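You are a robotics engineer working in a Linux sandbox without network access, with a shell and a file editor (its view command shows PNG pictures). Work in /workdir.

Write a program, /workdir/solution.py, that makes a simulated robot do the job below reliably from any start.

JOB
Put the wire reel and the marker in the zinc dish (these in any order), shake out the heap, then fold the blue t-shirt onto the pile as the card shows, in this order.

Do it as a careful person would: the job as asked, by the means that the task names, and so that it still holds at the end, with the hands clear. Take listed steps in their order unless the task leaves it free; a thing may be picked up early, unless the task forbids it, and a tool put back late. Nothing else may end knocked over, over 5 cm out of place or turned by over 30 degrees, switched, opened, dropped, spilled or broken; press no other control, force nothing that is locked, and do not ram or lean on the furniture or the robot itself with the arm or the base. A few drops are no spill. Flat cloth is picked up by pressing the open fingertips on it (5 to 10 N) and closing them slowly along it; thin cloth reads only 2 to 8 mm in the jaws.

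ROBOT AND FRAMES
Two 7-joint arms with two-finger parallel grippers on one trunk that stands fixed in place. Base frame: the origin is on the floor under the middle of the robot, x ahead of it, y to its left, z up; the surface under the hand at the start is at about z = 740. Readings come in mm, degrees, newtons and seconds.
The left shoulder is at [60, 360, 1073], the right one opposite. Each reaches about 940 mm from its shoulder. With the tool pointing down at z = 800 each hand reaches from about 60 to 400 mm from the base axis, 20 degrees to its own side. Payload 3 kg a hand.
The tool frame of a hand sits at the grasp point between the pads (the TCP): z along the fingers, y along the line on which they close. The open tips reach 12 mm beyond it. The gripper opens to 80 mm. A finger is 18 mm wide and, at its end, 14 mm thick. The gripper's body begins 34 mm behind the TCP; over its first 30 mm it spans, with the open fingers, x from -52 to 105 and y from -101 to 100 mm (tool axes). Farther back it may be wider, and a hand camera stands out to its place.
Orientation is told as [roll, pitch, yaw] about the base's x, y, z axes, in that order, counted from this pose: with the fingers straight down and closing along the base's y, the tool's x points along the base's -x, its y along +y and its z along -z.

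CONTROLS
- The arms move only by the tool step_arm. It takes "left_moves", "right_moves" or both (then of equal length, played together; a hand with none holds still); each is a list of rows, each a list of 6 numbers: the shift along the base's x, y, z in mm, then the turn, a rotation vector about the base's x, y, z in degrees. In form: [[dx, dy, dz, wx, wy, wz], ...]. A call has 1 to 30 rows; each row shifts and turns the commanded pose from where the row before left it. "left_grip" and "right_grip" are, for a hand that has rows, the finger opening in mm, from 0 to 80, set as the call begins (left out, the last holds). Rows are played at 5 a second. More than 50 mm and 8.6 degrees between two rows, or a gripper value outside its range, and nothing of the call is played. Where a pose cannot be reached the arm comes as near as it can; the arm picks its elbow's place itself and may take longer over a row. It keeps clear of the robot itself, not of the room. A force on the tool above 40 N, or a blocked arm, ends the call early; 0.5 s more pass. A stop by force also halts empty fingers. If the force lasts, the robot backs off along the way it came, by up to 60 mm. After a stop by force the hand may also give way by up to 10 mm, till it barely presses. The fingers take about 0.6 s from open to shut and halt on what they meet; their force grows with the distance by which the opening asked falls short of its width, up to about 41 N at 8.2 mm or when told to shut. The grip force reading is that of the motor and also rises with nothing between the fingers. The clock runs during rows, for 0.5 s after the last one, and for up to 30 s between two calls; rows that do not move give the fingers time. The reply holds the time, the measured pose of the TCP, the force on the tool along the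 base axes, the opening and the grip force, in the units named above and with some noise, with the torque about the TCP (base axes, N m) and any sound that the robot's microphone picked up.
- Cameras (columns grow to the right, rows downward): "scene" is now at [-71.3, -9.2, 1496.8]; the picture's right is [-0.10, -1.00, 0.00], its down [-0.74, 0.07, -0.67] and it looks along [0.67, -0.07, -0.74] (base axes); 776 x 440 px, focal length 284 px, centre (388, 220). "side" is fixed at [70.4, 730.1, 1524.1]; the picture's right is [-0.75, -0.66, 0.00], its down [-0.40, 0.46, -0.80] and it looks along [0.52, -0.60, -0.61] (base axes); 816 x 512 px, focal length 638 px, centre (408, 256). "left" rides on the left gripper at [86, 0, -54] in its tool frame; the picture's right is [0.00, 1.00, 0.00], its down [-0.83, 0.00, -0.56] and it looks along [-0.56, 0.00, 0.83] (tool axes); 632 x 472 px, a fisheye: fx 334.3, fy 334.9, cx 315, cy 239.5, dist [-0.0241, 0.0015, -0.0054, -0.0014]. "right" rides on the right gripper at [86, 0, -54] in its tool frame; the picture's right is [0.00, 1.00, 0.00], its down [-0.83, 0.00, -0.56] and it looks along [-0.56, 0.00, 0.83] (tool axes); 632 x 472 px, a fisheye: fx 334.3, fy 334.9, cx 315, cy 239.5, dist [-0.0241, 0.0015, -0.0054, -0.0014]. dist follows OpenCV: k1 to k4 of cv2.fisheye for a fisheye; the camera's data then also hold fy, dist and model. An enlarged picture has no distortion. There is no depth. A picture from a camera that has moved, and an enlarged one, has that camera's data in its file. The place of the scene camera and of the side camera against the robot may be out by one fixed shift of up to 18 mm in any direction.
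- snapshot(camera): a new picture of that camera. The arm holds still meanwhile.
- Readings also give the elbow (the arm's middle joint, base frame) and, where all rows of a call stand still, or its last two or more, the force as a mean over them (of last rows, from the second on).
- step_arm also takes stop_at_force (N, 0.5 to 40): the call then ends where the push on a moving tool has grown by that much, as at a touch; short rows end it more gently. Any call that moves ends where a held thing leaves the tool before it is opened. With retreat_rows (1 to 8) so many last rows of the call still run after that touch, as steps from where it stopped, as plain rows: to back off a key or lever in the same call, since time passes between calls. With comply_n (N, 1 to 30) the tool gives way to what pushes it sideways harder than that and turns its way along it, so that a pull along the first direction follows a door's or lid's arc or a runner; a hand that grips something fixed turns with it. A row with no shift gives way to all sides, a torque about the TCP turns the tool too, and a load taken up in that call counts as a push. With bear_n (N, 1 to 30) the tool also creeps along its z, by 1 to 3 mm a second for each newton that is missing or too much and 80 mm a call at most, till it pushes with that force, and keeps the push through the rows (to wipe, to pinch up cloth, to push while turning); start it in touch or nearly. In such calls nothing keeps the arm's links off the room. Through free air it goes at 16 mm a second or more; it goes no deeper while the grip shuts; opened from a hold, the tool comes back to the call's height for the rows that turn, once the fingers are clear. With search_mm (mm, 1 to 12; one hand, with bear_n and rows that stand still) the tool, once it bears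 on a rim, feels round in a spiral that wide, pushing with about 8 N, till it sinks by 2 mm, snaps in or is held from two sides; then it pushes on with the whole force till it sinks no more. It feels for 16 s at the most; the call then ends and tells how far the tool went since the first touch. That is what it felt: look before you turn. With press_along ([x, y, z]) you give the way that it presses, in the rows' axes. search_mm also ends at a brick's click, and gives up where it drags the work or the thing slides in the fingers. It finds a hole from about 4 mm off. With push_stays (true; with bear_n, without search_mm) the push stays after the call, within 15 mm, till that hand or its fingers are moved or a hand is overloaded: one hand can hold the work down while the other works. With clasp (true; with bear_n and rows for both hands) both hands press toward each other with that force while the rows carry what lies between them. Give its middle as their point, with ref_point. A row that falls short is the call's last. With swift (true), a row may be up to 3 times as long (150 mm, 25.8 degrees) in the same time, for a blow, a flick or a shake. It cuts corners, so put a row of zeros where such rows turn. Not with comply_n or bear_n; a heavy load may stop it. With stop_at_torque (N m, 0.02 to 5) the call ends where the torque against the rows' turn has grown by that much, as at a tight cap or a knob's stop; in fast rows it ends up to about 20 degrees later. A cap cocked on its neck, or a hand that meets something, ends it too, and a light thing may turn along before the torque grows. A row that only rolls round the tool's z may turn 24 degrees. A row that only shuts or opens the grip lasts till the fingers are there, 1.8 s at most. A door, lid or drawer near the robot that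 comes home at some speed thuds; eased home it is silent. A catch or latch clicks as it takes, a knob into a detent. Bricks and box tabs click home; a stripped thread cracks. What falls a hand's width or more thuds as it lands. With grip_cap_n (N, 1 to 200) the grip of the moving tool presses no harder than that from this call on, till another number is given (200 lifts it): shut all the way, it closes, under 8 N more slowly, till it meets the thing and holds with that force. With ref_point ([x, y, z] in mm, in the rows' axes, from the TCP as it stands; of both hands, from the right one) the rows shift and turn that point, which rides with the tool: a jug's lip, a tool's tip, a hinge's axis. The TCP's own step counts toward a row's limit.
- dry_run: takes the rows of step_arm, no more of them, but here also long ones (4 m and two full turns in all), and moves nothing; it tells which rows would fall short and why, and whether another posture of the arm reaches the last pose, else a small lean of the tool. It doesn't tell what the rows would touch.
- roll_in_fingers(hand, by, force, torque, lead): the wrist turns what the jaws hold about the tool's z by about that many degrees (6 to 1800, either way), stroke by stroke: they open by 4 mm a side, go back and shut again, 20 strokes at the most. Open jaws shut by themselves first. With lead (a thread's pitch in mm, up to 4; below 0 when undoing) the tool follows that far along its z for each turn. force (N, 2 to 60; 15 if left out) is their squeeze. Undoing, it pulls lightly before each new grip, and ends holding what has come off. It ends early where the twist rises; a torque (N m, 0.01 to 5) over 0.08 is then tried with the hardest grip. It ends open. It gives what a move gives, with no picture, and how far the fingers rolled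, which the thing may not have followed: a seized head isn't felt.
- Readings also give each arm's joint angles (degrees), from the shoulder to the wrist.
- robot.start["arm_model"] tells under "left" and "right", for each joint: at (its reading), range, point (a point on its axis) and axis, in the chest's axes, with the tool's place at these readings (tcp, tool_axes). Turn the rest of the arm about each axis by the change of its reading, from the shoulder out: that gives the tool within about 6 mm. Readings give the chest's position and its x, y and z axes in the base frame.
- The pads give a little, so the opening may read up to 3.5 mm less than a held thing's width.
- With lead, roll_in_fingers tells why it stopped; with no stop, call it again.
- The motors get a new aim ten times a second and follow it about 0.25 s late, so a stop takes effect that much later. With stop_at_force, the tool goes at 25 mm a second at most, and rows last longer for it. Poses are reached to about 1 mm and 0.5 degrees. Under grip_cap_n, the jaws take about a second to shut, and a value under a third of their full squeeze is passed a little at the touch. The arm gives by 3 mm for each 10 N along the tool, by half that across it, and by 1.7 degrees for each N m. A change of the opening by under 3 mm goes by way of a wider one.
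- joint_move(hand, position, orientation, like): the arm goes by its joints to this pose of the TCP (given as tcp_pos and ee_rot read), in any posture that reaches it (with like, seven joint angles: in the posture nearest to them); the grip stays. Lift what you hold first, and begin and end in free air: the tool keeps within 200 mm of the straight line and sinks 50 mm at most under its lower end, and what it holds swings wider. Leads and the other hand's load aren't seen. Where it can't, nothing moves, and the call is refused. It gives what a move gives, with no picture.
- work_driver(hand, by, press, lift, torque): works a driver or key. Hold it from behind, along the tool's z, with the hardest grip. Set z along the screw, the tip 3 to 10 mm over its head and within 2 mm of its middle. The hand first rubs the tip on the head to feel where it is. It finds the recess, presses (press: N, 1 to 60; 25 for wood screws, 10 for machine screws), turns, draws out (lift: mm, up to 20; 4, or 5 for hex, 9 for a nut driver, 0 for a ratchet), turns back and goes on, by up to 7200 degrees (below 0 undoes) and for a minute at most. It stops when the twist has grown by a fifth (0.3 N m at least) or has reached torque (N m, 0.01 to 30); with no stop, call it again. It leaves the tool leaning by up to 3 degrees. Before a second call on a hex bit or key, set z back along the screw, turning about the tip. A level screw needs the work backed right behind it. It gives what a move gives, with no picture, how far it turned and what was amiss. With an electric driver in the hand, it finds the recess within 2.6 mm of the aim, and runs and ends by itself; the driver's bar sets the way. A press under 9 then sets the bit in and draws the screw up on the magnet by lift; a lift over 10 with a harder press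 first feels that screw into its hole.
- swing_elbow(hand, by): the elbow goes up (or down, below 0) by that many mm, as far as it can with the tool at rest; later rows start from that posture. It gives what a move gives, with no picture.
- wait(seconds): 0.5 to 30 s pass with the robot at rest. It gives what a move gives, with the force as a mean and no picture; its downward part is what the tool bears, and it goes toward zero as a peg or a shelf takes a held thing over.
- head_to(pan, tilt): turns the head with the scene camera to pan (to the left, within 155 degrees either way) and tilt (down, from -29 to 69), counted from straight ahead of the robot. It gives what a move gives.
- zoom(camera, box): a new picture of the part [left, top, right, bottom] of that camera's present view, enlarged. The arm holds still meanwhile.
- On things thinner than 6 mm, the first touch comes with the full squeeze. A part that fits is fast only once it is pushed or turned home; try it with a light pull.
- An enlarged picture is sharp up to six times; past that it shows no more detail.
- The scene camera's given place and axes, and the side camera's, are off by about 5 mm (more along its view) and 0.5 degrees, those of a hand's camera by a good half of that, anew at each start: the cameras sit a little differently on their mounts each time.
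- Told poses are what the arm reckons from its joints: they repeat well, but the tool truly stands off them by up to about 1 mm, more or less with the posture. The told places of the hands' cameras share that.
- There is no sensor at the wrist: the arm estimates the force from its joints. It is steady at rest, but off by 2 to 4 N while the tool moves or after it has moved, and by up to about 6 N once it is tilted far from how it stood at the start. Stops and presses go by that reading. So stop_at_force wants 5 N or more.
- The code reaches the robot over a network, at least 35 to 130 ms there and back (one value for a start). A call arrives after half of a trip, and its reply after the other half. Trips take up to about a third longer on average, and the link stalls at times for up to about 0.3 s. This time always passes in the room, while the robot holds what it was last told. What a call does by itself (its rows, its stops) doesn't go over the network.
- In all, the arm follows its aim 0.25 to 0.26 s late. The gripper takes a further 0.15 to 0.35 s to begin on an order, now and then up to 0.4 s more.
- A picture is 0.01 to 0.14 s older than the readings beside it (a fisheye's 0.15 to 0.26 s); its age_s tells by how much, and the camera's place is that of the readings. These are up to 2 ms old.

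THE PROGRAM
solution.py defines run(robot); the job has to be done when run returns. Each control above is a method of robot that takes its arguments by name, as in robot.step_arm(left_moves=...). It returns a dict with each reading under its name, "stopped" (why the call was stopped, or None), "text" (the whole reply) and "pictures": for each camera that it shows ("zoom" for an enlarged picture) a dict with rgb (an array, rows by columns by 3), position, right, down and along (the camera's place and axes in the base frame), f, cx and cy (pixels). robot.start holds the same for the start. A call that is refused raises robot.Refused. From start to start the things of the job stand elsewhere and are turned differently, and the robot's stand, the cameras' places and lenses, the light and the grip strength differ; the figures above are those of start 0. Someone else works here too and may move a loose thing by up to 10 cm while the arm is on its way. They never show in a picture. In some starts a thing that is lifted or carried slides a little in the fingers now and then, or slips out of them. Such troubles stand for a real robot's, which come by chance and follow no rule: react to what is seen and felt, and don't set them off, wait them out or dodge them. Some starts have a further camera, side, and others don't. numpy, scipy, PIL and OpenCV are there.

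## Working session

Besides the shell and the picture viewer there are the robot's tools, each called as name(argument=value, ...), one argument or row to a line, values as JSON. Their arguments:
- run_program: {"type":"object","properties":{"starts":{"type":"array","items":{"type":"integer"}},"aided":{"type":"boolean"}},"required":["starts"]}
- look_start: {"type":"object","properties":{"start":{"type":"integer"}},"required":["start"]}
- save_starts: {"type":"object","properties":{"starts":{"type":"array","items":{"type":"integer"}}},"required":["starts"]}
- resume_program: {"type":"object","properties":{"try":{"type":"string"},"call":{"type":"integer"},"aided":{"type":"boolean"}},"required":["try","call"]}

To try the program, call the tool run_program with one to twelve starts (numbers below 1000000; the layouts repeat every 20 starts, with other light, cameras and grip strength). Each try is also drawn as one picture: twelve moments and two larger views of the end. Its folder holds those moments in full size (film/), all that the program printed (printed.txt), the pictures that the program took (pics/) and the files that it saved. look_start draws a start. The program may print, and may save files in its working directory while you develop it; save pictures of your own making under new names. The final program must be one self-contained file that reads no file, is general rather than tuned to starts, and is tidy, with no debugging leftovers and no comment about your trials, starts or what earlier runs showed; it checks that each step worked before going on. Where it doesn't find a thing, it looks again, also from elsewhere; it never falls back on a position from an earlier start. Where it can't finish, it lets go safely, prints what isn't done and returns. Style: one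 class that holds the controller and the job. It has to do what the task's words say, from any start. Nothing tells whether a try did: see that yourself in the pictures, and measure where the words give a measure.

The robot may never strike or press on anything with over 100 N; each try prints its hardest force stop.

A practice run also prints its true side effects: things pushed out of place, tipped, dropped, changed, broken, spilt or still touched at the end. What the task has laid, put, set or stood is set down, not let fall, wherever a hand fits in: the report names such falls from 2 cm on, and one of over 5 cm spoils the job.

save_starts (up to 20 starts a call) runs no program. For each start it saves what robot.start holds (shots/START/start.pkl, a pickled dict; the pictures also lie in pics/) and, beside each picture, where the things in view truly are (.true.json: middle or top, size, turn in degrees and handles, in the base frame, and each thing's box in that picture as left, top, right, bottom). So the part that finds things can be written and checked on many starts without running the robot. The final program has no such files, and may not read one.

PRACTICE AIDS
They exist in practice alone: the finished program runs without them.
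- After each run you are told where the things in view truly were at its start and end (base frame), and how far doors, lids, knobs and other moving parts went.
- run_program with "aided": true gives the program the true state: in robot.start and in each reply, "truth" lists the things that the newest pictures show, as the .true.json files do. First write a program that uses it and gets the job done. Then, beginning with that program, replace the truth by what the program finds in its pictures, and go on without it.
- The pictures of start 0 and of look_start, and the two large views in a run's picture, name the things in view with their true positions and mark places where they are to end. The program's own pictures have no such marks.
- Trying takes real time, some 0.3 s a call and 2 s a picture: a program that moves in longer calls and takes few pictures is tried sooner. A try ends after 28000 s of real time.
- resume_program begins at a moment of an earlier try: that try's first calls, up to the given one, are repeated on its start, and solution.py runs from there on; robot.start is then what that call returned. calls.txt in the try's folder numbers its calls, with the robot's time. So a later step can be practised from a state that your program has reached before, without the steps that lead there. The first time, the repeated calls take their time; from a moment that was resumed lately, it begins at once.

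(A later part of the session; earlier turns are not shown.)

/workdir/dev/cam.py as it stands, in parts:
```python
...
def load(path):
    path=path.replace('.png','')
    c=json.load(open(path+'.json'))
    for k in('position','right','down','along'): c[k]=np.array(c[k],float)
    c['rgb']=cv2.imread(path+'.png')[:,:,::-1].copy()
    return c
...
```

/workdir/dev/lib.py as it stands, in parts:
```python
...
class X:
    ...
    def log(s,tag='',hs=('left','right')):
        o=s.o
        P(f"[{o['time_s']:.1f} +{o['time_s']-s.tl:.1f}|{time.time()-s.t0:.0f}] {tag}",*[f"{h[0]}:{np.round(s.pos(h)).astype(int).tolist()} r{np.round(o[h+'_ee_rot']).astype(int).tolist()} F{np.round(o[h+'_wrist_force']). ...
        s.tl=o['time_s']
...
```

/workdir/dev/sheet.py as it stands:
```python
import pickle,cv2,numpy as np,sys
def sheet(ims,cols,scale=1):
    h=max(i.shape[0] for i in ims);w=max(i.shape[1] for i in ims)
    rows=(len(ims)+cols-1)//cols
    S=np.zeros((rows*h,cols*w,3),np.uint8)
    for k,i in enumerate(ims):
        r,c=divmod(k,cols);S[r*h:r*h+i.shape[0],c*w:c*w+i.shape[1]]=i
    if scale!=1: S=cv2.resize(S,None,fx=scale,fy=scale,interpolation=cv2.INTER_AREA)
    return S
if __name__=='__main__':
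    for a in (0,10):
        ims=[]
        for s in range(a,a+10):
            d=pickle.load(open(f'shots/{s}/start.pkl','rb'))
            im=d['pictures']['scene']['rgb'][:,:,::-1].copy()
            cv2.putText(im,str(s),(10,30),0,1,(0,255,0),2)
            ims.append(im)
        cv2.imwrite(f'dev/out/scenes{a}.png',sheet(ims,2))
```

run_program(
  starts=[1,2,3,5,6,7,10,11,12,13,14,15],
  aided=true,
)

```text
start 1: the program ran to its end; ended at 77 s after 48 calls; force stops 0; side effects: none; picture: runs/007_start1/film.png
truly, at the start (base frame, mm): wire reel middle [412.0, 139.0, 754.0], turned 101.0 degrees; odds dish top [763.0, -525.0, 744.0], turned -90.0 degrees; marker middle [460.0, -288.0, 749.0], turned 57.0 degrees; blue t-shirt middle [496.0, -53.0, 784.0], its own corners (two of the hem, then the upper outer ends) [[503.0, -147.0, 743.0], [477.0, -43.0, 742.0], [621.0, -134.0, 752.0], [436.0, -122.0, 741.0]], the middle of its top edge [527.0, 56.0, 744.0], 12% lying open; red towel middle [677.0, 470.0, 760.0], its own corners [[639.0, 465.0, 741.0], [599.0, 400.0, 762.0], [626.0, 426.0, 772.0], [707.0, 592.0, 741.0]], 25% lying open
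truly, at the end (base frame, mm): wire reel middle [789.0, -520.0, 758.0], turned 109.0 degrees; odds dish top [763.0, -525.0, 744.0], turned -90.0 degrees; marker middle [731.0, -525.0, 753.0], turned 90.0 degrees; blue t-shirt middle [696.0, 109.0, 751.0], its own corners (two of the hem, then the upper outer ends) [[622.0, 156.0, 770.0], [817.0, -240.0, 742.0], [455.0, -42.0, 741.0], [585.0, 299.0, 754.0]], the middle of its top edge [543.0, 235.0, 751.0], 48% lying open; folded blue t-shirt middle [451.0, -552.0, 769.0], turned -89.0 degrees; folded blue t-shirt middle [468.0, -547.0, 749.0], turned -92.0 degrees

start 2: the program ran to its end; ended at 74 s after 48 calls; force stops 0; side effects: none; picture: runs/007_start2/film.png
truly, at the start (base frame, mm): wire reel middle [415.0, 139.0, 754.0], turned 75.0 degrees; odds dish top [763.0, -525.0, 744.0], turned -90.0 degrees; marker middle [479.0, -296.0, 749.0], turned 60.0 degrees; blue t-shirt middle [541.0, -36.0, 784.0], its own corners (two of the hem, then the upper outer ends) [[533.0, 57.0, 743.0], [559.0, -47.0, 742.0], [415.0, 44.0, 752.0], [600.0, 32.0, 741.0]], the middle of its top edge [509.0, -146.0, 744.0], 12% lying open; red towel middle [677.0, 470.0, 760.0], its own corners [[638.0, 465.0, 741.0], [599.0, 400.0, 762.0], [626.0, 427.0, 772.0], [707.0, 593.0, 741.0]], 25% lying open
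truly, at the end (base frame, mm): wire reel middle [790.0, -526.0, 758.0], turned 75.0 degrees; odds dish top [763.0, -525.0, 744.0], turned -90.0 degrees; marker middle [731.0, -524.0, 753.0], turned 90.0 degrees; blue t-shirt middle [537.0, 226.0, 768.0], its own corners (two of the hem, then the upper outer ends) [[511.0, -7.0, 753.0], [415.0, 180.0, 755.0], [680.0, 280.0, 741.0], [508.0, 163.0, 741.0]], the middle of its top edge [585.0, 334.0, 755.0], 19% lying open

start 3: the program ran to its end; ended at 75 s after 48 calls; force stops 0; side effects: none; picture: runs/007_start3/film.png
truly, at the start (base frame, mm): wire reel middle [459.0, 185.0, 754.0], turned 94.0 degrees; odds dish top [763.0, -525.0, 744.0], turned -90.0 degrees; marker middle [465.0, -300.0, 749.0], turned 72.0 degrees; blue t-shirt middle [541.0, -36.0, 784.0], its own corners (two of the hem, then the upper outer ends) [[533.0, 57.0, 743.0], [559.0, -47.0, 742.0], [415.0, 44.0, 752.0], [600.0, 32.0, 741.0]], the middle of its top edge [509.0, -146.0, 744.0], 12% lying open; red towel middle [677.0, 470.0, 760.0], its own corners [[638.0, 465.0, 741.0], [599.0, 400.0, 762.0], [626.0, 427.0, 772.0], [707.0, 593.0, 741.0]], 25% lying open; bent rod middle [624.0, 632.0, 762.0], turned -88.0 degrees; clamp strap middle [503.0, 639.0, 756.0], turned 2.0 degrees; wing nut middle [426.0, 639.0, 759.0], turned -50.0 degrees; bent rod middle [624.0, 714.0, 762.0], turned -92.0 degrees; clamp strap middle [503.0, 714.0, 756.0], turned -3.0 degrees; rod board middle [551.0, 714.0, 749.0], turned -90.0 degrees; wing nut middle [426.0, 714.0, 759.0], turned -70.0 degrees
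truly, at the end (base frame, mm): wire reel middle [790.0, -526.0, 758.0], turned 92.0 degrees; odds dish top [763.0, -525.0, 744.0], turned -90.0 degrees; marker middle [731.0, -525.0, 753.0], turned 90.0 degrees; blue t-shirt middle [516.0, 300.0, 773.0], its own corners (two of the hem, then the upper outer ends) [[461.0, -22.0, 753.0], [454.0, 285.0, 754.0], [458.0, 303.0, 822.0], [477.0, 293.0, 750.0]], the middle of its top edge [623.0, 399.0, 766.0], 20% lying open; folded blue t-shirt middle [472.0, -576.0, 769.0], turned -89.0 degrees; folded blue t-shirt middle [490.0, -571.0, 749.0], turned -91.0 degrees

start 5: the program ran to its end; ended at 102 s after 60 calls; force stops 0; side effects: none; picture: runs/007_start5/film.png
truly, at the start (base frame, mm): wire reel middle [431.0, 153.0, 754.0], turned 69.0 degrees; odds dish top [763.0, -525.0, 744.0], turned -90.0 degrees; marker middle [397.0, -280.0, 749.0], turned 59.0 degrees; blue t-shirt middle [541.0, -36.0, 784.0], its own corners (two of the hem, then the upper outer ends) [[533.0, 57.0, 743.0], [559.0, -47.0, 742.0], [415.0, 44.0, 752.0], [600.0, 32.0, 741.0]], the middle of its top edge [509.0, -146.0, 744.0], 12% lying open; red towel middle [677.0, 470.0, 760.0], its own corners [[638.0, 465.0, 741.0], [599.0, 400.0, 762.0], [626.0, 427.0, 772.0], [707.0, 593.0, 741.0]], 25% lying open
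truly, at the end (base frame, mm): wire reel middle [791.0, -526.0, 758.0], turned 69.0 degrees; odds dish top [763.0, -525.0, 744.0], turned -90.0 degrees; marker middle [731.0, -526.0, 753.0], turned 90.0 degrees; blue t-shirt middle [535.0, -5.0, 750.0], its own corners (two of the hem, then the upper outer ends) [[831.0, -238.0, 745.0], [849.0, 222.0, 757.0], [321.0, 211.0, 751.0], [334.0, -198.0, 767.0]], the middle of its top edge [361.0, -9.0, 742.0], 72% lying open; folded blue t-shirt middle [463.0, -571.0, 769.0], turned -88.0 degrees; folded blue t-shirt middle [480.0, -565.0, 749.0], turned -91.0 degrees

start 6: the program ran to its end; ended at 74 s after 42 calls; force stops 0; side effects: none; picture: runs/007_start6/film.png
truly, at the start (base frame, mm): wire reel middle [363.0, 177.0, 754.0], turned 63.0 degrees; odds dish top [763.0, -525.0, 744.0], turned -90.0 degrees; marker middle [487.0, -293.0, 749.0], turned 109.0 degrees; blue t-shirt middle [541.0, -36.0, 784.0], its own corners (two of the hem, then the upper outer ends) [[533.0, 57.0, 743.0], [559.0, -47.0, 742.0], [415.0, 44.0, 752.0], [600.0, 32.0, 741.0]], the middle of its top edge [509.0, -146.0, 744.0], 12% lying open; red towel middle [677.0, 470.0, 760.0], its own corners [[638.0, 465.0, 741.0], [599.0, 400.0, 762.0], [626.0, 427.0, 772.0], [707.0, 593.0, 741.0]], 25% lying open; bent rod middle [624.0, 632.0, 762.0], turned -88.0 degrees; clamp strap middle [503.0, 639.0, 756.0], turned 2.0 degrees; wing nut middle [426.0, 639.0, 759.0], turned -50.0 degrees
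truly, at the end (base frame, mm): wire reel middle [791.0, -524.0, 758.0], turned 63.0 degrees; odds dish top [763.0, -525.0, 744.0], turned -90.0 degrees; marker middle [732.0, -525.0, 753.0], turned 90.0 degrees; blue t-shirt middle [571.0, 282.0, 767.0], its own corners (two of the hem, then the upper outer ends) [[426.0, 206.0, 748.0], [699.0, 314.0, 742.0], [309.0, 342.0, 741.0], [574.0, 210.0, 744.0]], the middle of its top edge [577.0, 272.0, 778.0], 19% lying open; folded blue t-shirt middle [472.0, -576.0, 769.0], turned -89.0 degrees; folded blue t-shirt middle [490.0, -571.0, 749.0], turned -91.0 degrees

start 7: the program ran to its end; ended at 67 s after 41 calls; force stops 0; side effects: none; picture: runs/007_start7/film.png
truly, at the start (base frame, mm): wire reel middle [416.0, 174.0, 754.0], turned 64.0 degrees; odds dish top [763.0, -525.0, 744.0], turned -90.0 degrees; marker middle [474.0, -283.0, 749.0], turned 51.0 degrees; blue t-shirt middle [496.0, -53.0, 784.0], its own corners (two of the hem, then the upper outer ends) [[503.0, -147.0, 743.0], [477.0, -43.0, 742.0], [621.0, -134.0, 752.0], [436.0, -122.0, 741.0]], the middle of its top edge [527.0, 56.0, 744.0], 12% lying open; red towel middle [677.0, 470.0, 760.0], its own corners [[639.0, 465.0, 741.0], [599.0, 400.0, 762.0], [626.0, 426.0, 772.0], [707.0, 592.0, 741.0]], 25% lying open; bent rod middle [625.0, 632.0, 762.0], turned -88.0 degrees
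truly, at the end (base frame, mm): wire reel middle [789.0, -524.0, 758.0], turned 65.0 degrees; odds dish top [763.0, -525.0, 744.0], turned -90.0 degrees; marker middle [731.0, -523.0, 753.0], turned 90.0 degrees; blue t-shirt middle [739.0, -8.0, 758.0], its own corners (two of the hem, then the upper outer ends) [[766.0, -143.0, 745.0], [838.0, -328.0, 749.0], [806.0, -238.0, 741.0], [838.0, 361.0, 749.0]], the middle of its top edge [688.0, 102.0, 742.0], 29% lying open; folded blue t-shirt middle [456.0, -559.0, 769.0], turned -91.0 degrees; folded blue t-shirt middle [473.0, -557.0, 749.0], turned -93.0 degrees

start 10: the program ran to its end; ended at 93 s after 60 calls; force stops 0; side effects: none; picture: runs/007_start10/film.png
truly, at the start (base frame, mm): wire reel middle [439.0, 192.0, 754.0], turned 117.0 degrees; odds dish top [763.0, -525.0, 744.0], turned -90.0 degrees; marker middle [451.0, -275.0, 749.0], turned 87.0 degrees; blue t-shirt middle [541.0, -36.0, 784.0], its own corners (two of the hem, then the upper outer ends) [[533.0, 57.0, 743.0], [559.0, -47.0, 742.0], [415.0, 44.0, 752.0], [600.0, 32.0, 741.0]], the middle of its top edge [509.0, -146.0, 744.0], 12% lying open; red towel middle [677.0, 470.0, 760.0], its own corners [[638.0, 465.0, 741.0], [599.0, 400.0, 762.0], [626.0, 427.0, 772.0], [707.0, 593.0, 741.0]], 25% lying open
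truly, at the end (base frame, mm): wire reel middle [790.0, -523.0, 758.0], turned 120.0 degrees; odds dish top [763.0, -525.0, 744.0], turned -90.0 degrees; marker middle [731.0, -525.0, 753.0], turned 90.0 degrees; blue t-shirt middle [455.0, 135.0, 750.0], its own corners (two of the hem, then the upper outer ends) [[266.0, -223.0, 759.0], [292.0, 214.0, 777.0], [785.0, 255.0, 752.0], [273.0, 165.0, 747.0]], the middle of its top edge [537.0, 338.0, 742.0], 48% lying open; folded blue t-shirt middle [472.0, -576.0, 769.0], turned -89.0 degrees; folded blue t-shirt middle [490.0, -571.0, 749.0], turned -91.0 degrees

start 11: the program ran to its end; ended at 71 s after 41 calls; force stops 0; side effects: none; picture: runs/007_start11/film.png
truly, at the start (base frame, mm): wire reel middle [433.0, 191.0, 754.0], turned 51.0 degrees; odds dish top [763.0, -525.0, 744.0], turned -90.0 degrees; marker middle [488.0, -290.0, 749.0], turned 52.0 degrees; blue t-shirt middle [496.0, -53.0, 784.0], its own corners (two of the hem, then the upper outer ends) [[503.0, -147.0, 743.0], [477.0, -43.0, 742.0], [621.0, -133.0, 752.0], [436.0, -122.0, 741.0]], the middle of its top edge [527.0, 56.0, 744.0], 12% lying open; red towel middle [677.0, 470.0, 760.0], its own corners [[638.0, 465.0, 741.0], [599.0, 400.0, 762.0], [626.0, 427.0, 772.0], [707.0, 593.0, 741.0]], 25% lying open
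truly, at the end (base frame, mm): wire reel middle [789.0, -528.0, 758.0], turned 51.0 degrees; odds dish top [763.0, -525.0, 744.0], turned -90.0 degrees; marker middle [732.0, -525.0, 753.0], turned 90.0 degrees; blue t-shirt middle [787.0, -115.0, 759.0], its own corners (two of the hem, then the upper outer ends) [[823.0, -281.0, 767.0], [667.0, -369.0, 742.0], [755.0, -315.0, 770.0], [810.0, 274.0, 742.0]], the middle of its top edge [738.0, -27.0, 742.0], 25% lying open; folded blue t-shirt middle [471.0, -576.0, 769.0], turned -89.0 degrees; folded blue t-shirt middle [488.0, -571.0, 749.0], turned -91.0 degrees

start 12: the program ran to its end; ended at 66 s after 41 calls; force stops 0; side effects: none; picture: runs/007_start12/film.png
truly, at the start (base frame, mm): wire reel middle [459.0, 167.0, 754.0], turned 88.0 degrees; odds dish top [763.0, -525.0, 744.0], turned -90.0 degrees; marker middle [354.0, -293.0, 749.0], turned 67.0 degrees; blue t-shirt middle [541.0, -37.0, 784.0], its own corners (two of the hem, then the upper outer ends) [[533.0, 57.0, 743.0], [559.0, -47.0, 742.0], [415.0, 44.0, 752.0], [600.0, 32.0, 741.0]], the middle of its top edge [509.0, -146.0, 744.0], 12% lying open; red towel middle [677.0, 470.0, 760.0], its own corners [[639.0, 465.0, 741.0], [599.0, 400.0, 762.0], [626.0, 426.0, 772.0], [707.0, 592.0, 741.0]], 25% lying open; bent rod middle [625.0, 632.0, 762.0], turned -88.0 degrees; clamp strap middle [503.0, 639.0, 756.0], turned 2.0 degrees; wing nut middle [426.0, 639.0, 759.0], turned -50.0 degrees; bent rod middle [625.0, 714.0, 762.0], turned -92.0 degrees; clamp strap middle [503.0, 714.0, 756.0], turned -3.0 degrees; rod board middle [551.0, 714.0, 749.0], turned -90.0 degrees
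truly, at the end (base frame, mm): wire reel middle [790.0, -523.0, 758.0], turned 88.0 degrees; odds dish top [763.0, -525.0, 744.0], turned -90.0 degrees; marker middle [732.0, -529.0, 753.0], turned 90.0 degrees; blue t-shirt middle [636.0, 243.0, 762.0], its own corners (two of the hem, then the upper outer ends) [[724.0, 227.0, 741.0], [731.0, 163.0, 755.0], [293.0, 288.0, 744.0], [728.0, 271.0, 741.0]], the middle of its top edge [588.0, 238.0, 767.0], 25% lying open; folded blue t-shirt middle [472.0, -576.0, 769.0], turned -89.0 degrees; folded blue t-shirt middle [489.0, -571.0, 749.0], turned -91.0 degrees

start 13: the program ran to its end; ended at 76 s after 48 calls; force stops 0; side effects: none; picture: runs/007_start13/film.png
truly, at the start (base frame, mm): wire reel middle [390.0, 163.0, 754.0], turned 55.0 degrees; odds dish top [763.0, -525.0, 744.0], turned -90.0 degrees; marker middle [420.0, -293.0, 749.0], turned 107.0 degrees; blue t-shirt middle [496.0, -53.0, 784.0], its own corners (two of the hem, then the upper outer ends) [[503.0, -147.0, 743.0], [477.0, -43.0, 742.0], [621.0, -134.0, 752.0], [436.0, -122.0, 741.0]], the middle of its top edge [527.0, 56.0, 744.0], 12% lying open; red towel middle [677.0, 470.0, 760.0], its own corners [[639.0, 465.0, 741.0], [599.0, 400.0, 762.0], [626.0, 426.0, 772.0], [707.0, 592.0, 741.0]], 25% lying open
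truly, at the end (base frame, mm): wire reel middle [791.0, -525.0, 758.0], turned 54.0 degrees; odds dish top [763.0, -525.0, 744.0], turned -90.0 degrees; marker middle [732.0, -526.0, 753.0], turned 90.0 degrees; blue t-shirt middle [544.0, 51.0, 758.0], its own corners (two of the hem, then the upper outer ends) [[418.0, -94.0, 741.0], [523.0, -274.0, 742.0], [493.0, 151.0, 746.0], [520.0, 307.0, 750.0]], the middle of its top edge [516.0, 253.0, 761.0], 32% lying open

start 14: the program ran to its end; ended at 91 s after 61 calls; force stops 0; side effects: none; picture: runs/007_start14/film.png
truly, at the start (base frame, mm): wire reel middle [379.0, 191.0, 754.0], turned 63.0 degrees; odds dish top [763.0, -525.0, 744.0], turned -90.0 degrees; marker middle [440.0, -271.0, 749.0], turned 65.0 degrees; blue t-shirt middle [496.0, -53.0, 784.0], its own corners (two of the hem, then the upper outer ends) [[503.0, -147.0, 743.0], [477.0, -43.0, 742.0], [621.0, -133.0, 752.0], [436.0, -122.0, 741.0]], the middle of its top edge [527.0, 56.0, 744.0], 12% lying open; red towel middle [677.0, 470.0, 760.0], its own corners [[638.0, 465.0, 741.0], [599.0, 400.0, 762.0], [626.0, 427.0, 772.0], [707.0, 593.0, 741.0]], 25% lying open; clamp strap middle [503.0, 639.0, 756.0], turned 2.0 degrees; wing nut middle [426.0, 639.0, 759.0], turned -50.0 degrees; bent rod middle [624.0, 632.0, 762.0], turned -88.0 degrees
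truly, at the end (base frame, mm): wire reel middle [792.0, -526.0, 758.0], turned 61.0 degrees; odds dish top [763.0, -525.0, 744.0], turned -90.0 degrees; marker middle [731.0, -525.0, 753.0], turned 90.0 degrees; blue t-shirt middle [670.0, 133.0, 750.0], its own corners (two of the hem, then the upper outer ends) [[832.0, 241.0, 762.0], [869.0, -194.0, 774.0], [766.0, 268.0, 746.0], [554.0, 224.0, 741.0]], the middle of its top edge [578.0, 350.0, 742.0], 46% lying open; folded blue t-shirt middle [465.0, -560.0, 769.0], turned -90.0 degrees; folded blue t-shirt middle [482.0, -557.0, 749.0], turned -93.0 degrees

start 15: the program ran to its end; ended at 19 s after 15 calls; force stops 2, the hardest at 40 N; side effects: none; picture: runs/007_start15/film.png
truly, at the start (base frame, mm): wire reel middle [453.0, 192.0, 754.0], turned 119.0 degrees; odds dish top [763.0, -525.0, 744.0], turned -90.0 degrees; marker middle [376.0, -295.0, 749.0], turned 79.0 degrees; blue t-shirt middle [496.0, -53.0, 784.0], its own corners (two of the hem, then the upper outer ends) [[503.0, -147.0, 743.0], [477.0, -43.0, 742.0], [621.0, -133.0, 752.0], [436.0, -122.0, 741.0]], the middle of its top edge [527.0, 56.0, 744.0], 12% lying open; red towel middle [677.0, 470.0, 760.0], its own corners [[638.0, 465.0, 741.0], [599.0, 400.0, 762.0], [626.0, 427.0, 772.0], [707.0, 593.0, 741.0]], 25% lying open
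truly, at the end (base frame, mm): wire reel middle [453.0, 192.0, 754.0], turned 119.0 degrees; odds dish top [763.0, -525.0, 744.0], turned -90.0 degrees; marker middle [376.0, -295.0, 749.0], turned 79.0 degrees; blue t-shirt middle [496.0, -53.0, 784.0], its own corners (two of the hem, then the upper outer ends) [[503.0, -147.0, 743.0], [477.0, -43.0, 742.0], [621.0, -133.0, 752.0], [436.0, -122.0, 741.0]], the middle of its top edge [527.0, 56.0, 744.0], 12% lying open; folded blue t-shirt middle [473.0, -608.0, 769.0], turned -90.0 degrees; folded blue t-shirt middle [490.0, -605.0, 749.0], turned -91.0 degrees; zinc dish middle [763.0, -525.0, 753.0], turned -90.0 degrees
```

```bash
cd /workdir; cat > dev/lg.sh <<'E'
#!/bin/bash
sed 's/ g[0-9]* q\[[^]]*\]//g; s/ r\[[^]]*\]//g; s/, /,/g' $1/log.txt | cut -c1-${2:-190}
E
chmod +x dev/lg.sh; cat runs/007_start15/log.txt | sed 's/ q\[[^]]*\]//g' | cut -c1-420; dev/lg.sh runs/007_start5 | tail -n +11
```

```text
variant pile
[1.7 +1.7|2] a(2) l:[421,400,1149] r[0,0,0] F[-1,0,0] w80.0 g0 r:[422,-400,1150] r[0,0,0] F[1,-1,0] w80.0 g0
[2.8 +1.1|2] head 0 50
[{'name': 'folded blue t-shirt', 'centre': [472.0, -576.0, 769.0], 'size': [286.0, 372.0, 20.0], 'yaw': -89.0, 'tilt': 0, 'foot_top_z': [760.0, 779.0]}, {'name': 'folded blue t-shirt', 'centre': [490.0, -571.0, 749.0], 'size': [286.0, 372.0, 20.0], 'yaw': -91.0, 'tilt': 0, 'foot_top_z': [736.0, 762.0]}]
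[6.0 +3.2|8] over(9) r:[470,-576,810] r[0,0,0] F[0,-1,1] w60.0 g0
[8.0 +2.0|12] touch(9) r:[471,-576,789] r[0,0,0] F[-1,0,5] w60.0 g0
      ['stops so far: 1, the hardest at 40 N', 'stopped in row 8 (right hand): the force on the tool passed its limit at 40 N (the readings are from after the stop); the commanded pose is now the measured one']
[9.0 +1.0|15] drag(8) r:[472,-572,790] r[0,0,0] F[2,-1,3] w60.0 g0
      ['stops so far: 2, the hardest at 40 N', 'stopped in row 3 (right hand): the force on the tool passed its limit at 40 N (the readings are from after the stop); the commanded pose is now the measured one']
[10.7 +1.7|18] up(6) r:[472,-576,1048] r[0,0,0] F[2,-1,0] w0.0 g28
      ['stops so far: 2, the hardest at 40 N']
[{'name': 'folded blue t-shirt', 'centre': [473.0, -576.0, 769.0], 'size': [286.0, 372.0, 20.0], 'yaw': -89.0, 'tilt': 0, 'foot_top_z': [760.0, 779.0]}, {'name': 'folded blue t-shirt', 'centre': [490.0, -571.0, 749.0], 'size': [286.0, 372.0, 20.0], 'yaw': -91.0, 'tilt': 0, 'foot_top_z': [736.0, 762.0]}]
[13.4 +2.7|24] side(10) r:[473,-386,760] r[0,0,0] F[2,0,0] w0.0 g29
      ['stops so far: 2, the hardest at 40 N']
[17.0 +3.6|29] push(15) r:[472,-452,761] r[0,0,0] F[0,12,2] w0.0 g29
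      ['stops so far: 2, the hardest at 40 N']
[19.3 +2.3|32] up(9) r:[474,-480,1049] r[0,0,0] F[1,-1,1] w0.0 g29
      ['stops so far: 2, the hardest at 40 N']
[{'name': 'folded blue t-shirt', 'centre': [473.0, -608.0, 769.0], 'size': [286.0, 372.0, 20.0], 'yaw': -90.0, 'tilt': 0, 'foot_top_z': [760.0, 779.0]}, {'name': 'folded blue t-shirt', 'centre': [490.0, -605.0, 749.0], 'size': [286.0, 372.0, 20.0], 'yaw': -91.0, 'tilt': 0, 'foot_top_z': [736.0, 762.0]}]
[25.2 +1.1|36] grip 30(1) r:[731,-525,761] F[-1,0,-1] w30.3
[26.9 +1.7|38] up(5) r:[730,-525,944] F[0,-1,0] w30.3
[29.4 +2.5|59] over heap(6) l:[479,330,1000] F[0,-1,2] w79.9 r:[541,-36,854] F[-1,0,-1] w79.5
[32.2 +2.8|118] grip 0(1) r:[541,-36,854] F[-1,-1,-2] w5.2
[34.9 +2.7|208] lift(10) r:[481,0,1450] F[-1,1,0] w4.8
[36.2 +1.3|244] head 0 25
    shirt [[422,124,1254],[375,45,1181],[462,-8,1005],[542,79,1109],[505,11,1101]] top 1486.0 open 0.08
[38.1 +1.9|297] approach(4) l:[461,-13,1030] F[0,-1,3] w79.9
[40.5 +2.4|360] grip 0(1) l:[461,-13,1030] F[0,-2,3] w2.2
[42.8 +2.3|465] level(4) l:[481,147,1401] F[0,-2,1] w2.2 r:[479,-146,1300] F[-1,1,1] w4.8
[47.2 +4.4|598] let go(11) l:[480,0,1659] F[1,-2,1] w2.2 r:[480,-330,1000] F[-1,0,1] w79.9
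    shirt [[463,-57,910],[387,-7,1144],[481,-15,1635],[581,-21,1041],[490,72,1387]] top 1682.0 open 0.08
b 2 a 0
[49.7 +2.5|652] approach(5) r:[582,-17,1067] F[0,1,0] w79.9
[56.2 +6.5|774] grip 0(1) r:[582,-16,1067] F[0,1,1] w3.0
[58.6 +2.4|892] spread(4) l:[480,271,1350] F[0,0,3] w2.2 r:[480,-270,1349] F[0,1,1] w3.0
[61.5 +2.9|950] taut(5) l:[480,310,1350] F[-1,-2,3] w2.2 r:[479,-310,1351] F[0,1,0] w3.0
    shirt [[466,-317,909],[477,147,842],[481,302,1321],[491,-295,1317],[495,17,1226]] top 1381.0 open 0.11
[62.7 +1.2|977] to start(2) l:[282,304,1279] F[2,-1,1] w2.2 r:[281,-306,1279] F[-1,1,-1] w3.0
[66.8 +4.1|1068] lay(15) l:[828,307,775] F[-1,1,-1] w2.2 r:[828,-305,776] F[-1,0,0] w3.0
[69.9 +3.1|1106] let go(8) l:[420,399,1152] F[0,0,1] w50.0 r:[420,-401,1152] F[-1,0,-2] w50.0
[71.3 +1.4|1107] head 0 50
    shirt [[372,-327,742],[304,159,747],[832,332,747],[815,-335,741],[695,17,742]] top 777.0 open 0.75
    shirt [[372,-327,742],[304,159,747],[832,332,747],[815,-335,741],[695,17,742]] top 777.0 open 0.75
    shirt [[372,-327,742],[304,159,747],[832,332,747],[815,-335,741],[695,17,742]] top 777.0 open 0.75
[73.8 +2.5|1122] over(5) l:[324,149,768] F[1,0,0] w50.0 r:[387,-311,768] F[-1,0,0] w50.0
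[75.4 +1.6|1140] bear(5) l:[322,151,758] F[1,0,1] w50.0 r:[387,-312,756] F[0,0,0] w50.0
[81.0 +5.6|1240] shut(1) l:[321,151,756] F[1,1,10] w3.0 r:[388,-312,755] F[-4,4,13] w2.6
[84.6 +3.6|1287] lift(8) l:[478,200,1499] F[0,-1,2] w3.0 r:[479,-200,1498] F[0,1,0] w2.2
[86.0 +1.4|1296] head 0 25
[87.5 +1.5|1308] spread(1) l:[481,196,1499] F[0,-2,1] w3.0 r:[480,-195,1500] F[-2,0,2] w2.2
[89.8 +2.3|1327] taut(5) l:[481,234,1500] F[1,-2,3] w3.0 r:[480,-235,1500] F[0,2,0] w2.2
    shirt [[481,-225,1477],[480,220,1499],[453,207,948],[447,-227,975],[494,-20,863]] top 1516.0 open 0.1
[91.5 +1.7|1344] to start(2) l:[280,230,1480] F[-1,-1,2] w3.0 r:[279,-230,1480] F[0,1,1] w2.2
[96.8 +5.3|1398] lay(18) l:[831,229,776] F[-1,2,2] w3.0 r:[830,-230,776] F[-1,1,0] w2.2
[100.5 +3.7|1424] let go(8) l:[420,401,1150] F[0,0,2] w49.6 r:[421,-400,1150] F[-2,1,0] w49.6
[101.9 +1.4|1426] head 0 50
    shirt [[831,-238,745],[849,222,757],[321,211,751],[334,-198,767],[361,-9,742]] top 798.0 open 0.72
```

```bash
cd /workdir/dev; ls ../runs/007_start5/pics | grep png | tr '\n' ' '; cat > show.py <<'E'
import sys,glob
from cam import *
from sheet import sheet
def pics(run,cam): return sorted(glob.glob(f'/workdir/runs/{run}/pics/*_{cam}.png'))
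E
python3 - <<'E'
from show import *
P=pics('007_start5','scene');print([p[-13:] for p in P])
ims=[cv2.imread(p)[:,150:630] for p in P[1:]]
cv2.imwrite('out/a.png',sheet(ims,4,0.85))
E
```

```text
000_left.png 000_right.png 000_scene.png 000_side.png 021_scene.png 022_left.png 024_left.png 026_left.png 030_scene.png 031_right.png 033_right.png 036_right.png 040_scene.png 041_side.png 047_scene.png 048_left.png 049_right.png 050_side.png 051_scene.png 056_left.png 057_right.png 063_scene.png 064_side.png 071_scene.png 072_left.png 073_right.png 074_side.png ['000_scene.png', '021_scene.png', '030_scene.png', '040_scene.png', '047_scene.png', '051_scene.png', '063_scene.png', '071_scene.png']
```

View /workdir/dev/out/a.png

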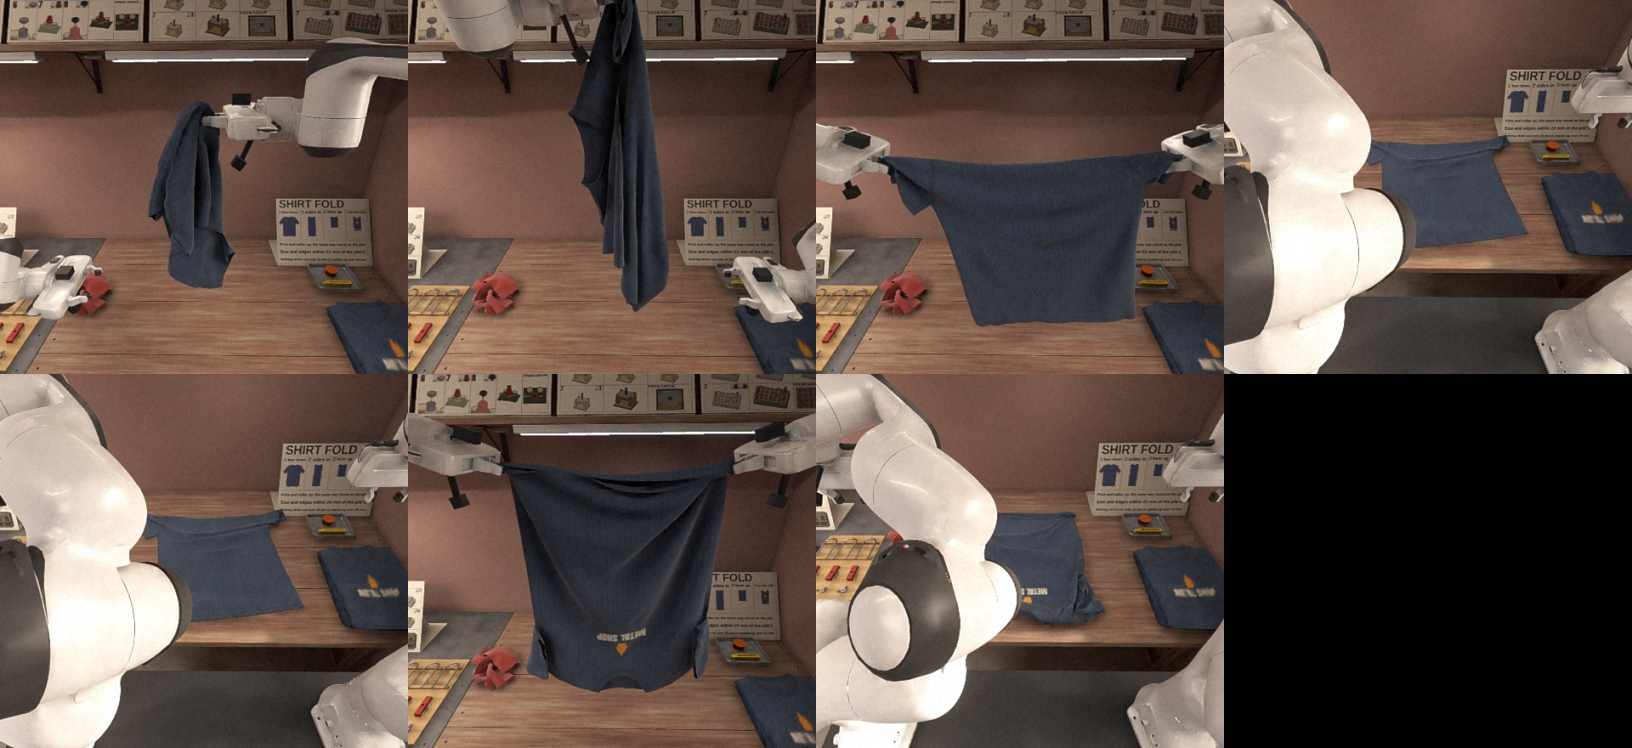

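```bash
cd /workdir/dev; python3 - <<'E'
from show import *
d='../runs/007_start5/pics/'
ims=[top(load(d+n),x0=200,x1=950,y0=-450,y1=450,res=1.6) for n in ['050_side','074_side','049_right']]
ims+=[cv2.resize(cv2.imread(d+n+'.png'),(563,420)) for n in ['024_left','033_right','056_left']]
cv2.imwrite('out/a.png',sheet(ims,3))
E
cd ..; for s in 1 2 3 6 12 13; do echo == $s; dev/lg.sh runs/007_start$s 150 | tail -n +16 | grep -E "shirt|grip|reach|stop" ; done
```

```text
== 1
    shirt [[505,-4,1150],[537,-14,1180],[436,130,1103],[403,-12,1055],[436,75,1124]] top 1484.0 open 0.09
[42.6 +5.8|387] grip 0(1) l:[404,-18,1080] F[3,1,2] w2.6
    shirt [[530,-63,1132],[404,69,920],[511,-72,1039],[486,-9,1634],[545,21,1391]] top 1679.0 open 0.09
[52.2 +1.9|663] grip 0(1) r:[404,74,945] F[-1,0,2] w2.6
    shirt [[429,-60,1241],[486,4,1635],[545,-68,1172],[453,137,928],[554,-64,1021]] top 1678.0 open 0.12
[62.2 +2.6|946] grip 0(1) l:[429,-65,1265] F[2,2,3] w3.8
    shirt [[483,150,1283],[486,-216,1475],[498,-39,1056],[526,262,1183],[464,185,1133]] top 1528.0 open 0.11
    shirt [[622,156,770],[817,-240,742],[455,-42,741],[585,299,754],[543,235,751]] top 790.0 open 0.48
== 2
    shirt [[440,122,1235],[392,42,1173],[460,-14,1005],[547,68,1101],[510,-4,1102]] top 1482.0 open 0.08
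[39.6 +2.0|296] grip 0(1) l:[460,-19,1030] F[2,1,0] w2.4
    shirt [[541,-40,914],[461,-100,1139],[480,-16,1636],[479,-6,1026],[586,67,1381]] top 1685.0 open 0.06
[48.8 +2.0|559] grip 0(1) r:[541,-35,939] F[1,-2,0] w0.0
    shirt [[511,-7,753],[415,180,755],[680,280,741],[508,163,741],[585,334,755]] top 840.0 open 0.19
[58.9 +1.8|787] grip 0(1) l:[415,175,864] F[2,0,-1] w0.0
    shirt [[511,-7,753],[415,180,755],[680,280,741],[508,163,741],[585,334,755]] top 839.0 open 0.19
      ['left hand out of reach,approached as far as the arm can: row 3 (row 3: the arm is stretched; short by 94.0 mm and 10.0 degrees)','right hand o
      ['left hand out of reach,approached as far as the arm can: row 1 (row 1: the arm is stretched; short by 34.0 mm and 4.0 degrees)','right hand ou
      ['left hand out of reach,approached as far as the arm can: row 3 (row 3: the arm is stretched; short by 89.0 mm and 0.0 degrees)','right hand ou
    shirt [[511,-7,753],[415,180,755],[680,280,741],[508,163,741],[585,334,755]] top 839.0 open 0.19
== 3
    shirt [[408,100,1239],[378,10,1176],[468,15,1007],[524,93,1105],[510,23,1102]] top 1485.0 open 0.08
[39.1 +1.6|403] grip 0(1) l:[468,10,1032] F[-5,1,0] w2.3
    shirt [[455,-146,945],[383,1,1136],[471,-18,1633],[488,41,1053],[533,-36,1398]] top 1687.0 open 0.09
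[48.6 +2.5|725] grip 0(1) r:[455,-141,970] F[1,0,0] w0.0
    shirt [[461,-22,753],[454,286,754],[496,335,982],[477,294,750],[621,398,771]] top 1017.0 open 0.21
[58.5 +1.6|980] grip 0(1) l:[453,282,865] F[-4,1,0] w0.0
    shirt [[461,-22,753],[454,285,754],[458,303,822],[477,293,750],[623,399,766]] top 864.0 open 0.2
    shirt [[461,-22,753],[454,285,754],[458,303,822],[477,293,750],[623,399,766]] top 864.0 open 0.2
== 6
    shirt [[467,83,1165],[388,-3,1110],[491,-15,1005],[450,103,1109],[515,24,1100]] top 1479.0 open 0.08
[48.4 +5.9|368] grip 0(1) l:[490,-20,1030] F[0,3,0] w1.9
    shirt [[468,-109,892],[581,-68,1109],[491,9,1634],[513,-145,1043],[407,-42,1381]] top 1681.0 open 0.08
[57.1 +1.8|637] grip 0(1) r:[513,-140,1068] F[-5,2,2] w0.0
    shirt [[480,105,750],[539,364,790],[494,326,1318],[546,229,741],[433,230,1063]] top 1365.0 open 0.09
    shirt [[426,206,748],[699,314,742],[309,342,741],[574,210,744],[577,272,778]] top 827.0 open 0.19
    shirt [[426,206,748],[699,314,742],[309,342,741],[574,210,744],[577,272,778]] top 827.0 open 0.19
    shirt [[426,206,748],[699,314,742],[309,342,741],[574,210,744],[577,272,778]] top 827.0 open 0.19
== 12
    shirt [[434,127,1236],[368,48,1178],[471,-1,1006],[537,87,1103],[500,18,1102]] top 1482.0 open 0.08
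[40.9 +1.6|353] grip 0(1) l:[471,-6,1031] F[-2,-2,-2] w2.3
    shirt [[531,-119,908],[443,-146,1130],[475,-2,1639],[528,-15,1041],[590,-59,1397]] top 1681.0 open 0.09
[49.2 +1.6|624] grip 0(1) r:[443,-142,1155] F[6,1,-2] w0.0
    shirt [[499,248,742],[479,163,958],[477,280,1475],[497,286,875],[602,269,1233]] top 1520.0 open 0.07
    shirt [[724,227,741],[731,163,755],[293,288,744],[728,271,741],[588,238,767]] top 819.0 open 0.25
    shirt [[724,227,741],[731,163,755],[293,288,744],[728,271,741],[588,238,767]] top 819.0 open 0.25
    shirt [[724,227,741],[731,163,755],[293,288,744],[728,271,741],[588,238,767]] top 819.0 open 0.25
== 13
    shirt [[508,-25,1154],[561,4,1184],[400,116,1102],[397,3,1058],[449,66,1119]] top 1483.0 open 0.09
[41.3 +1.7|323] grip 0(1) l:[397,-2,1083] F[5,-1,3] w0.0
    shirt [[433,-29,741],[493,-254,742],[494,152,743],[523,314,750],[519,261,762]] top 806.0 open 0.31
[50.2 +1.7|528] grip 0(1) r:[433,-24,864] F[1,1,0] w0.0
    shirt [[433,-29,741],[493,-254,742],[494,152,743],[523,314,750],[519,261,762]] top 805.0 open 0.31
      ['left hand out of reach,approached as far as the arm can: row 7 (row 7: joint 1,2 at its end (1 is at the shoulder); short by 44.0 mm and 0.0 d
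[60.9 +1.7|612] grip 0(1) l:[493,-215,866] F[4,0,2] w0.0
    shirt [[418,-94,741],[523,-274,742],[493,151,746],[520,307,750],[516,253,761]] top 808.0 open 0.32
      ['right hand out of reach,approached as far as the arm can: row 2 (row 2: the arm is stretched; short by 5.0 mm and 0.0 degrees)']
      ['left hand out of reach,approached as far as the arm can: row 1 (row 1: the arm is stretched; short by 46.0 mm and 5.0 degrees)','right hand ou
      ['left hand out of reach,approached as far as the arm can: row 3 (row 3: the arm is stretched; short by 89.0 mm and 0.0 degrees)','right hand ou
    shirt [[418,-94,741],[523,-274,742],[493,151,746],[520,307,750],[516,253,761]] top 808.0 open 0.32
```

View /workdir/dev/out/a.png

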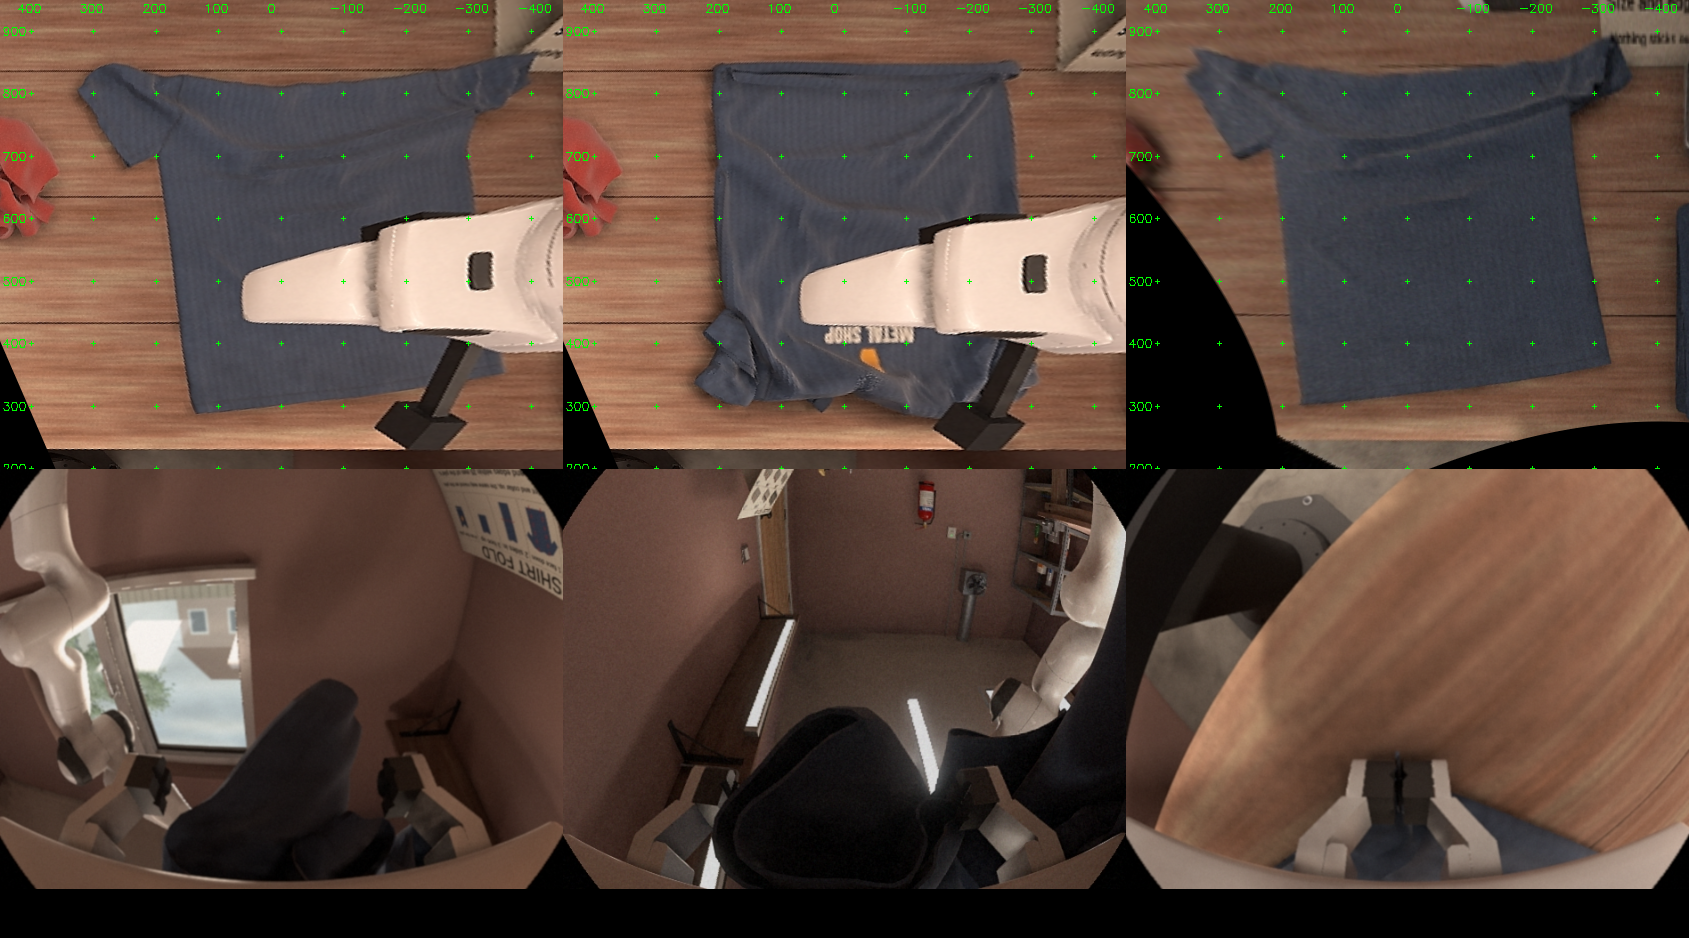

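```bash
cd /workdir/dev; python3 - <<'E'
from show import *
ims=[]
for s in (7,10,14,11):
    P=pics(f'007_start{s}','scene')
    ims+=[cv2.resize(cv2.imread(p)[:,168:608],(400,400)) for p in P[2:4]]
    ims.append(top(load(pics(f'007_start{s}','right')[4]),x0=200,x1=1000,y0=-400,y1=400,res=2))
    P2=P[6] if len(P)>6 else P[1]
    ims.append(cv2.resize(cv2.imread(P2)[:,168:608],(400,400)))
cv2.imwrite('out/a.png',sheet(ims,4,0.9))
E
```

```text
(no output)
```

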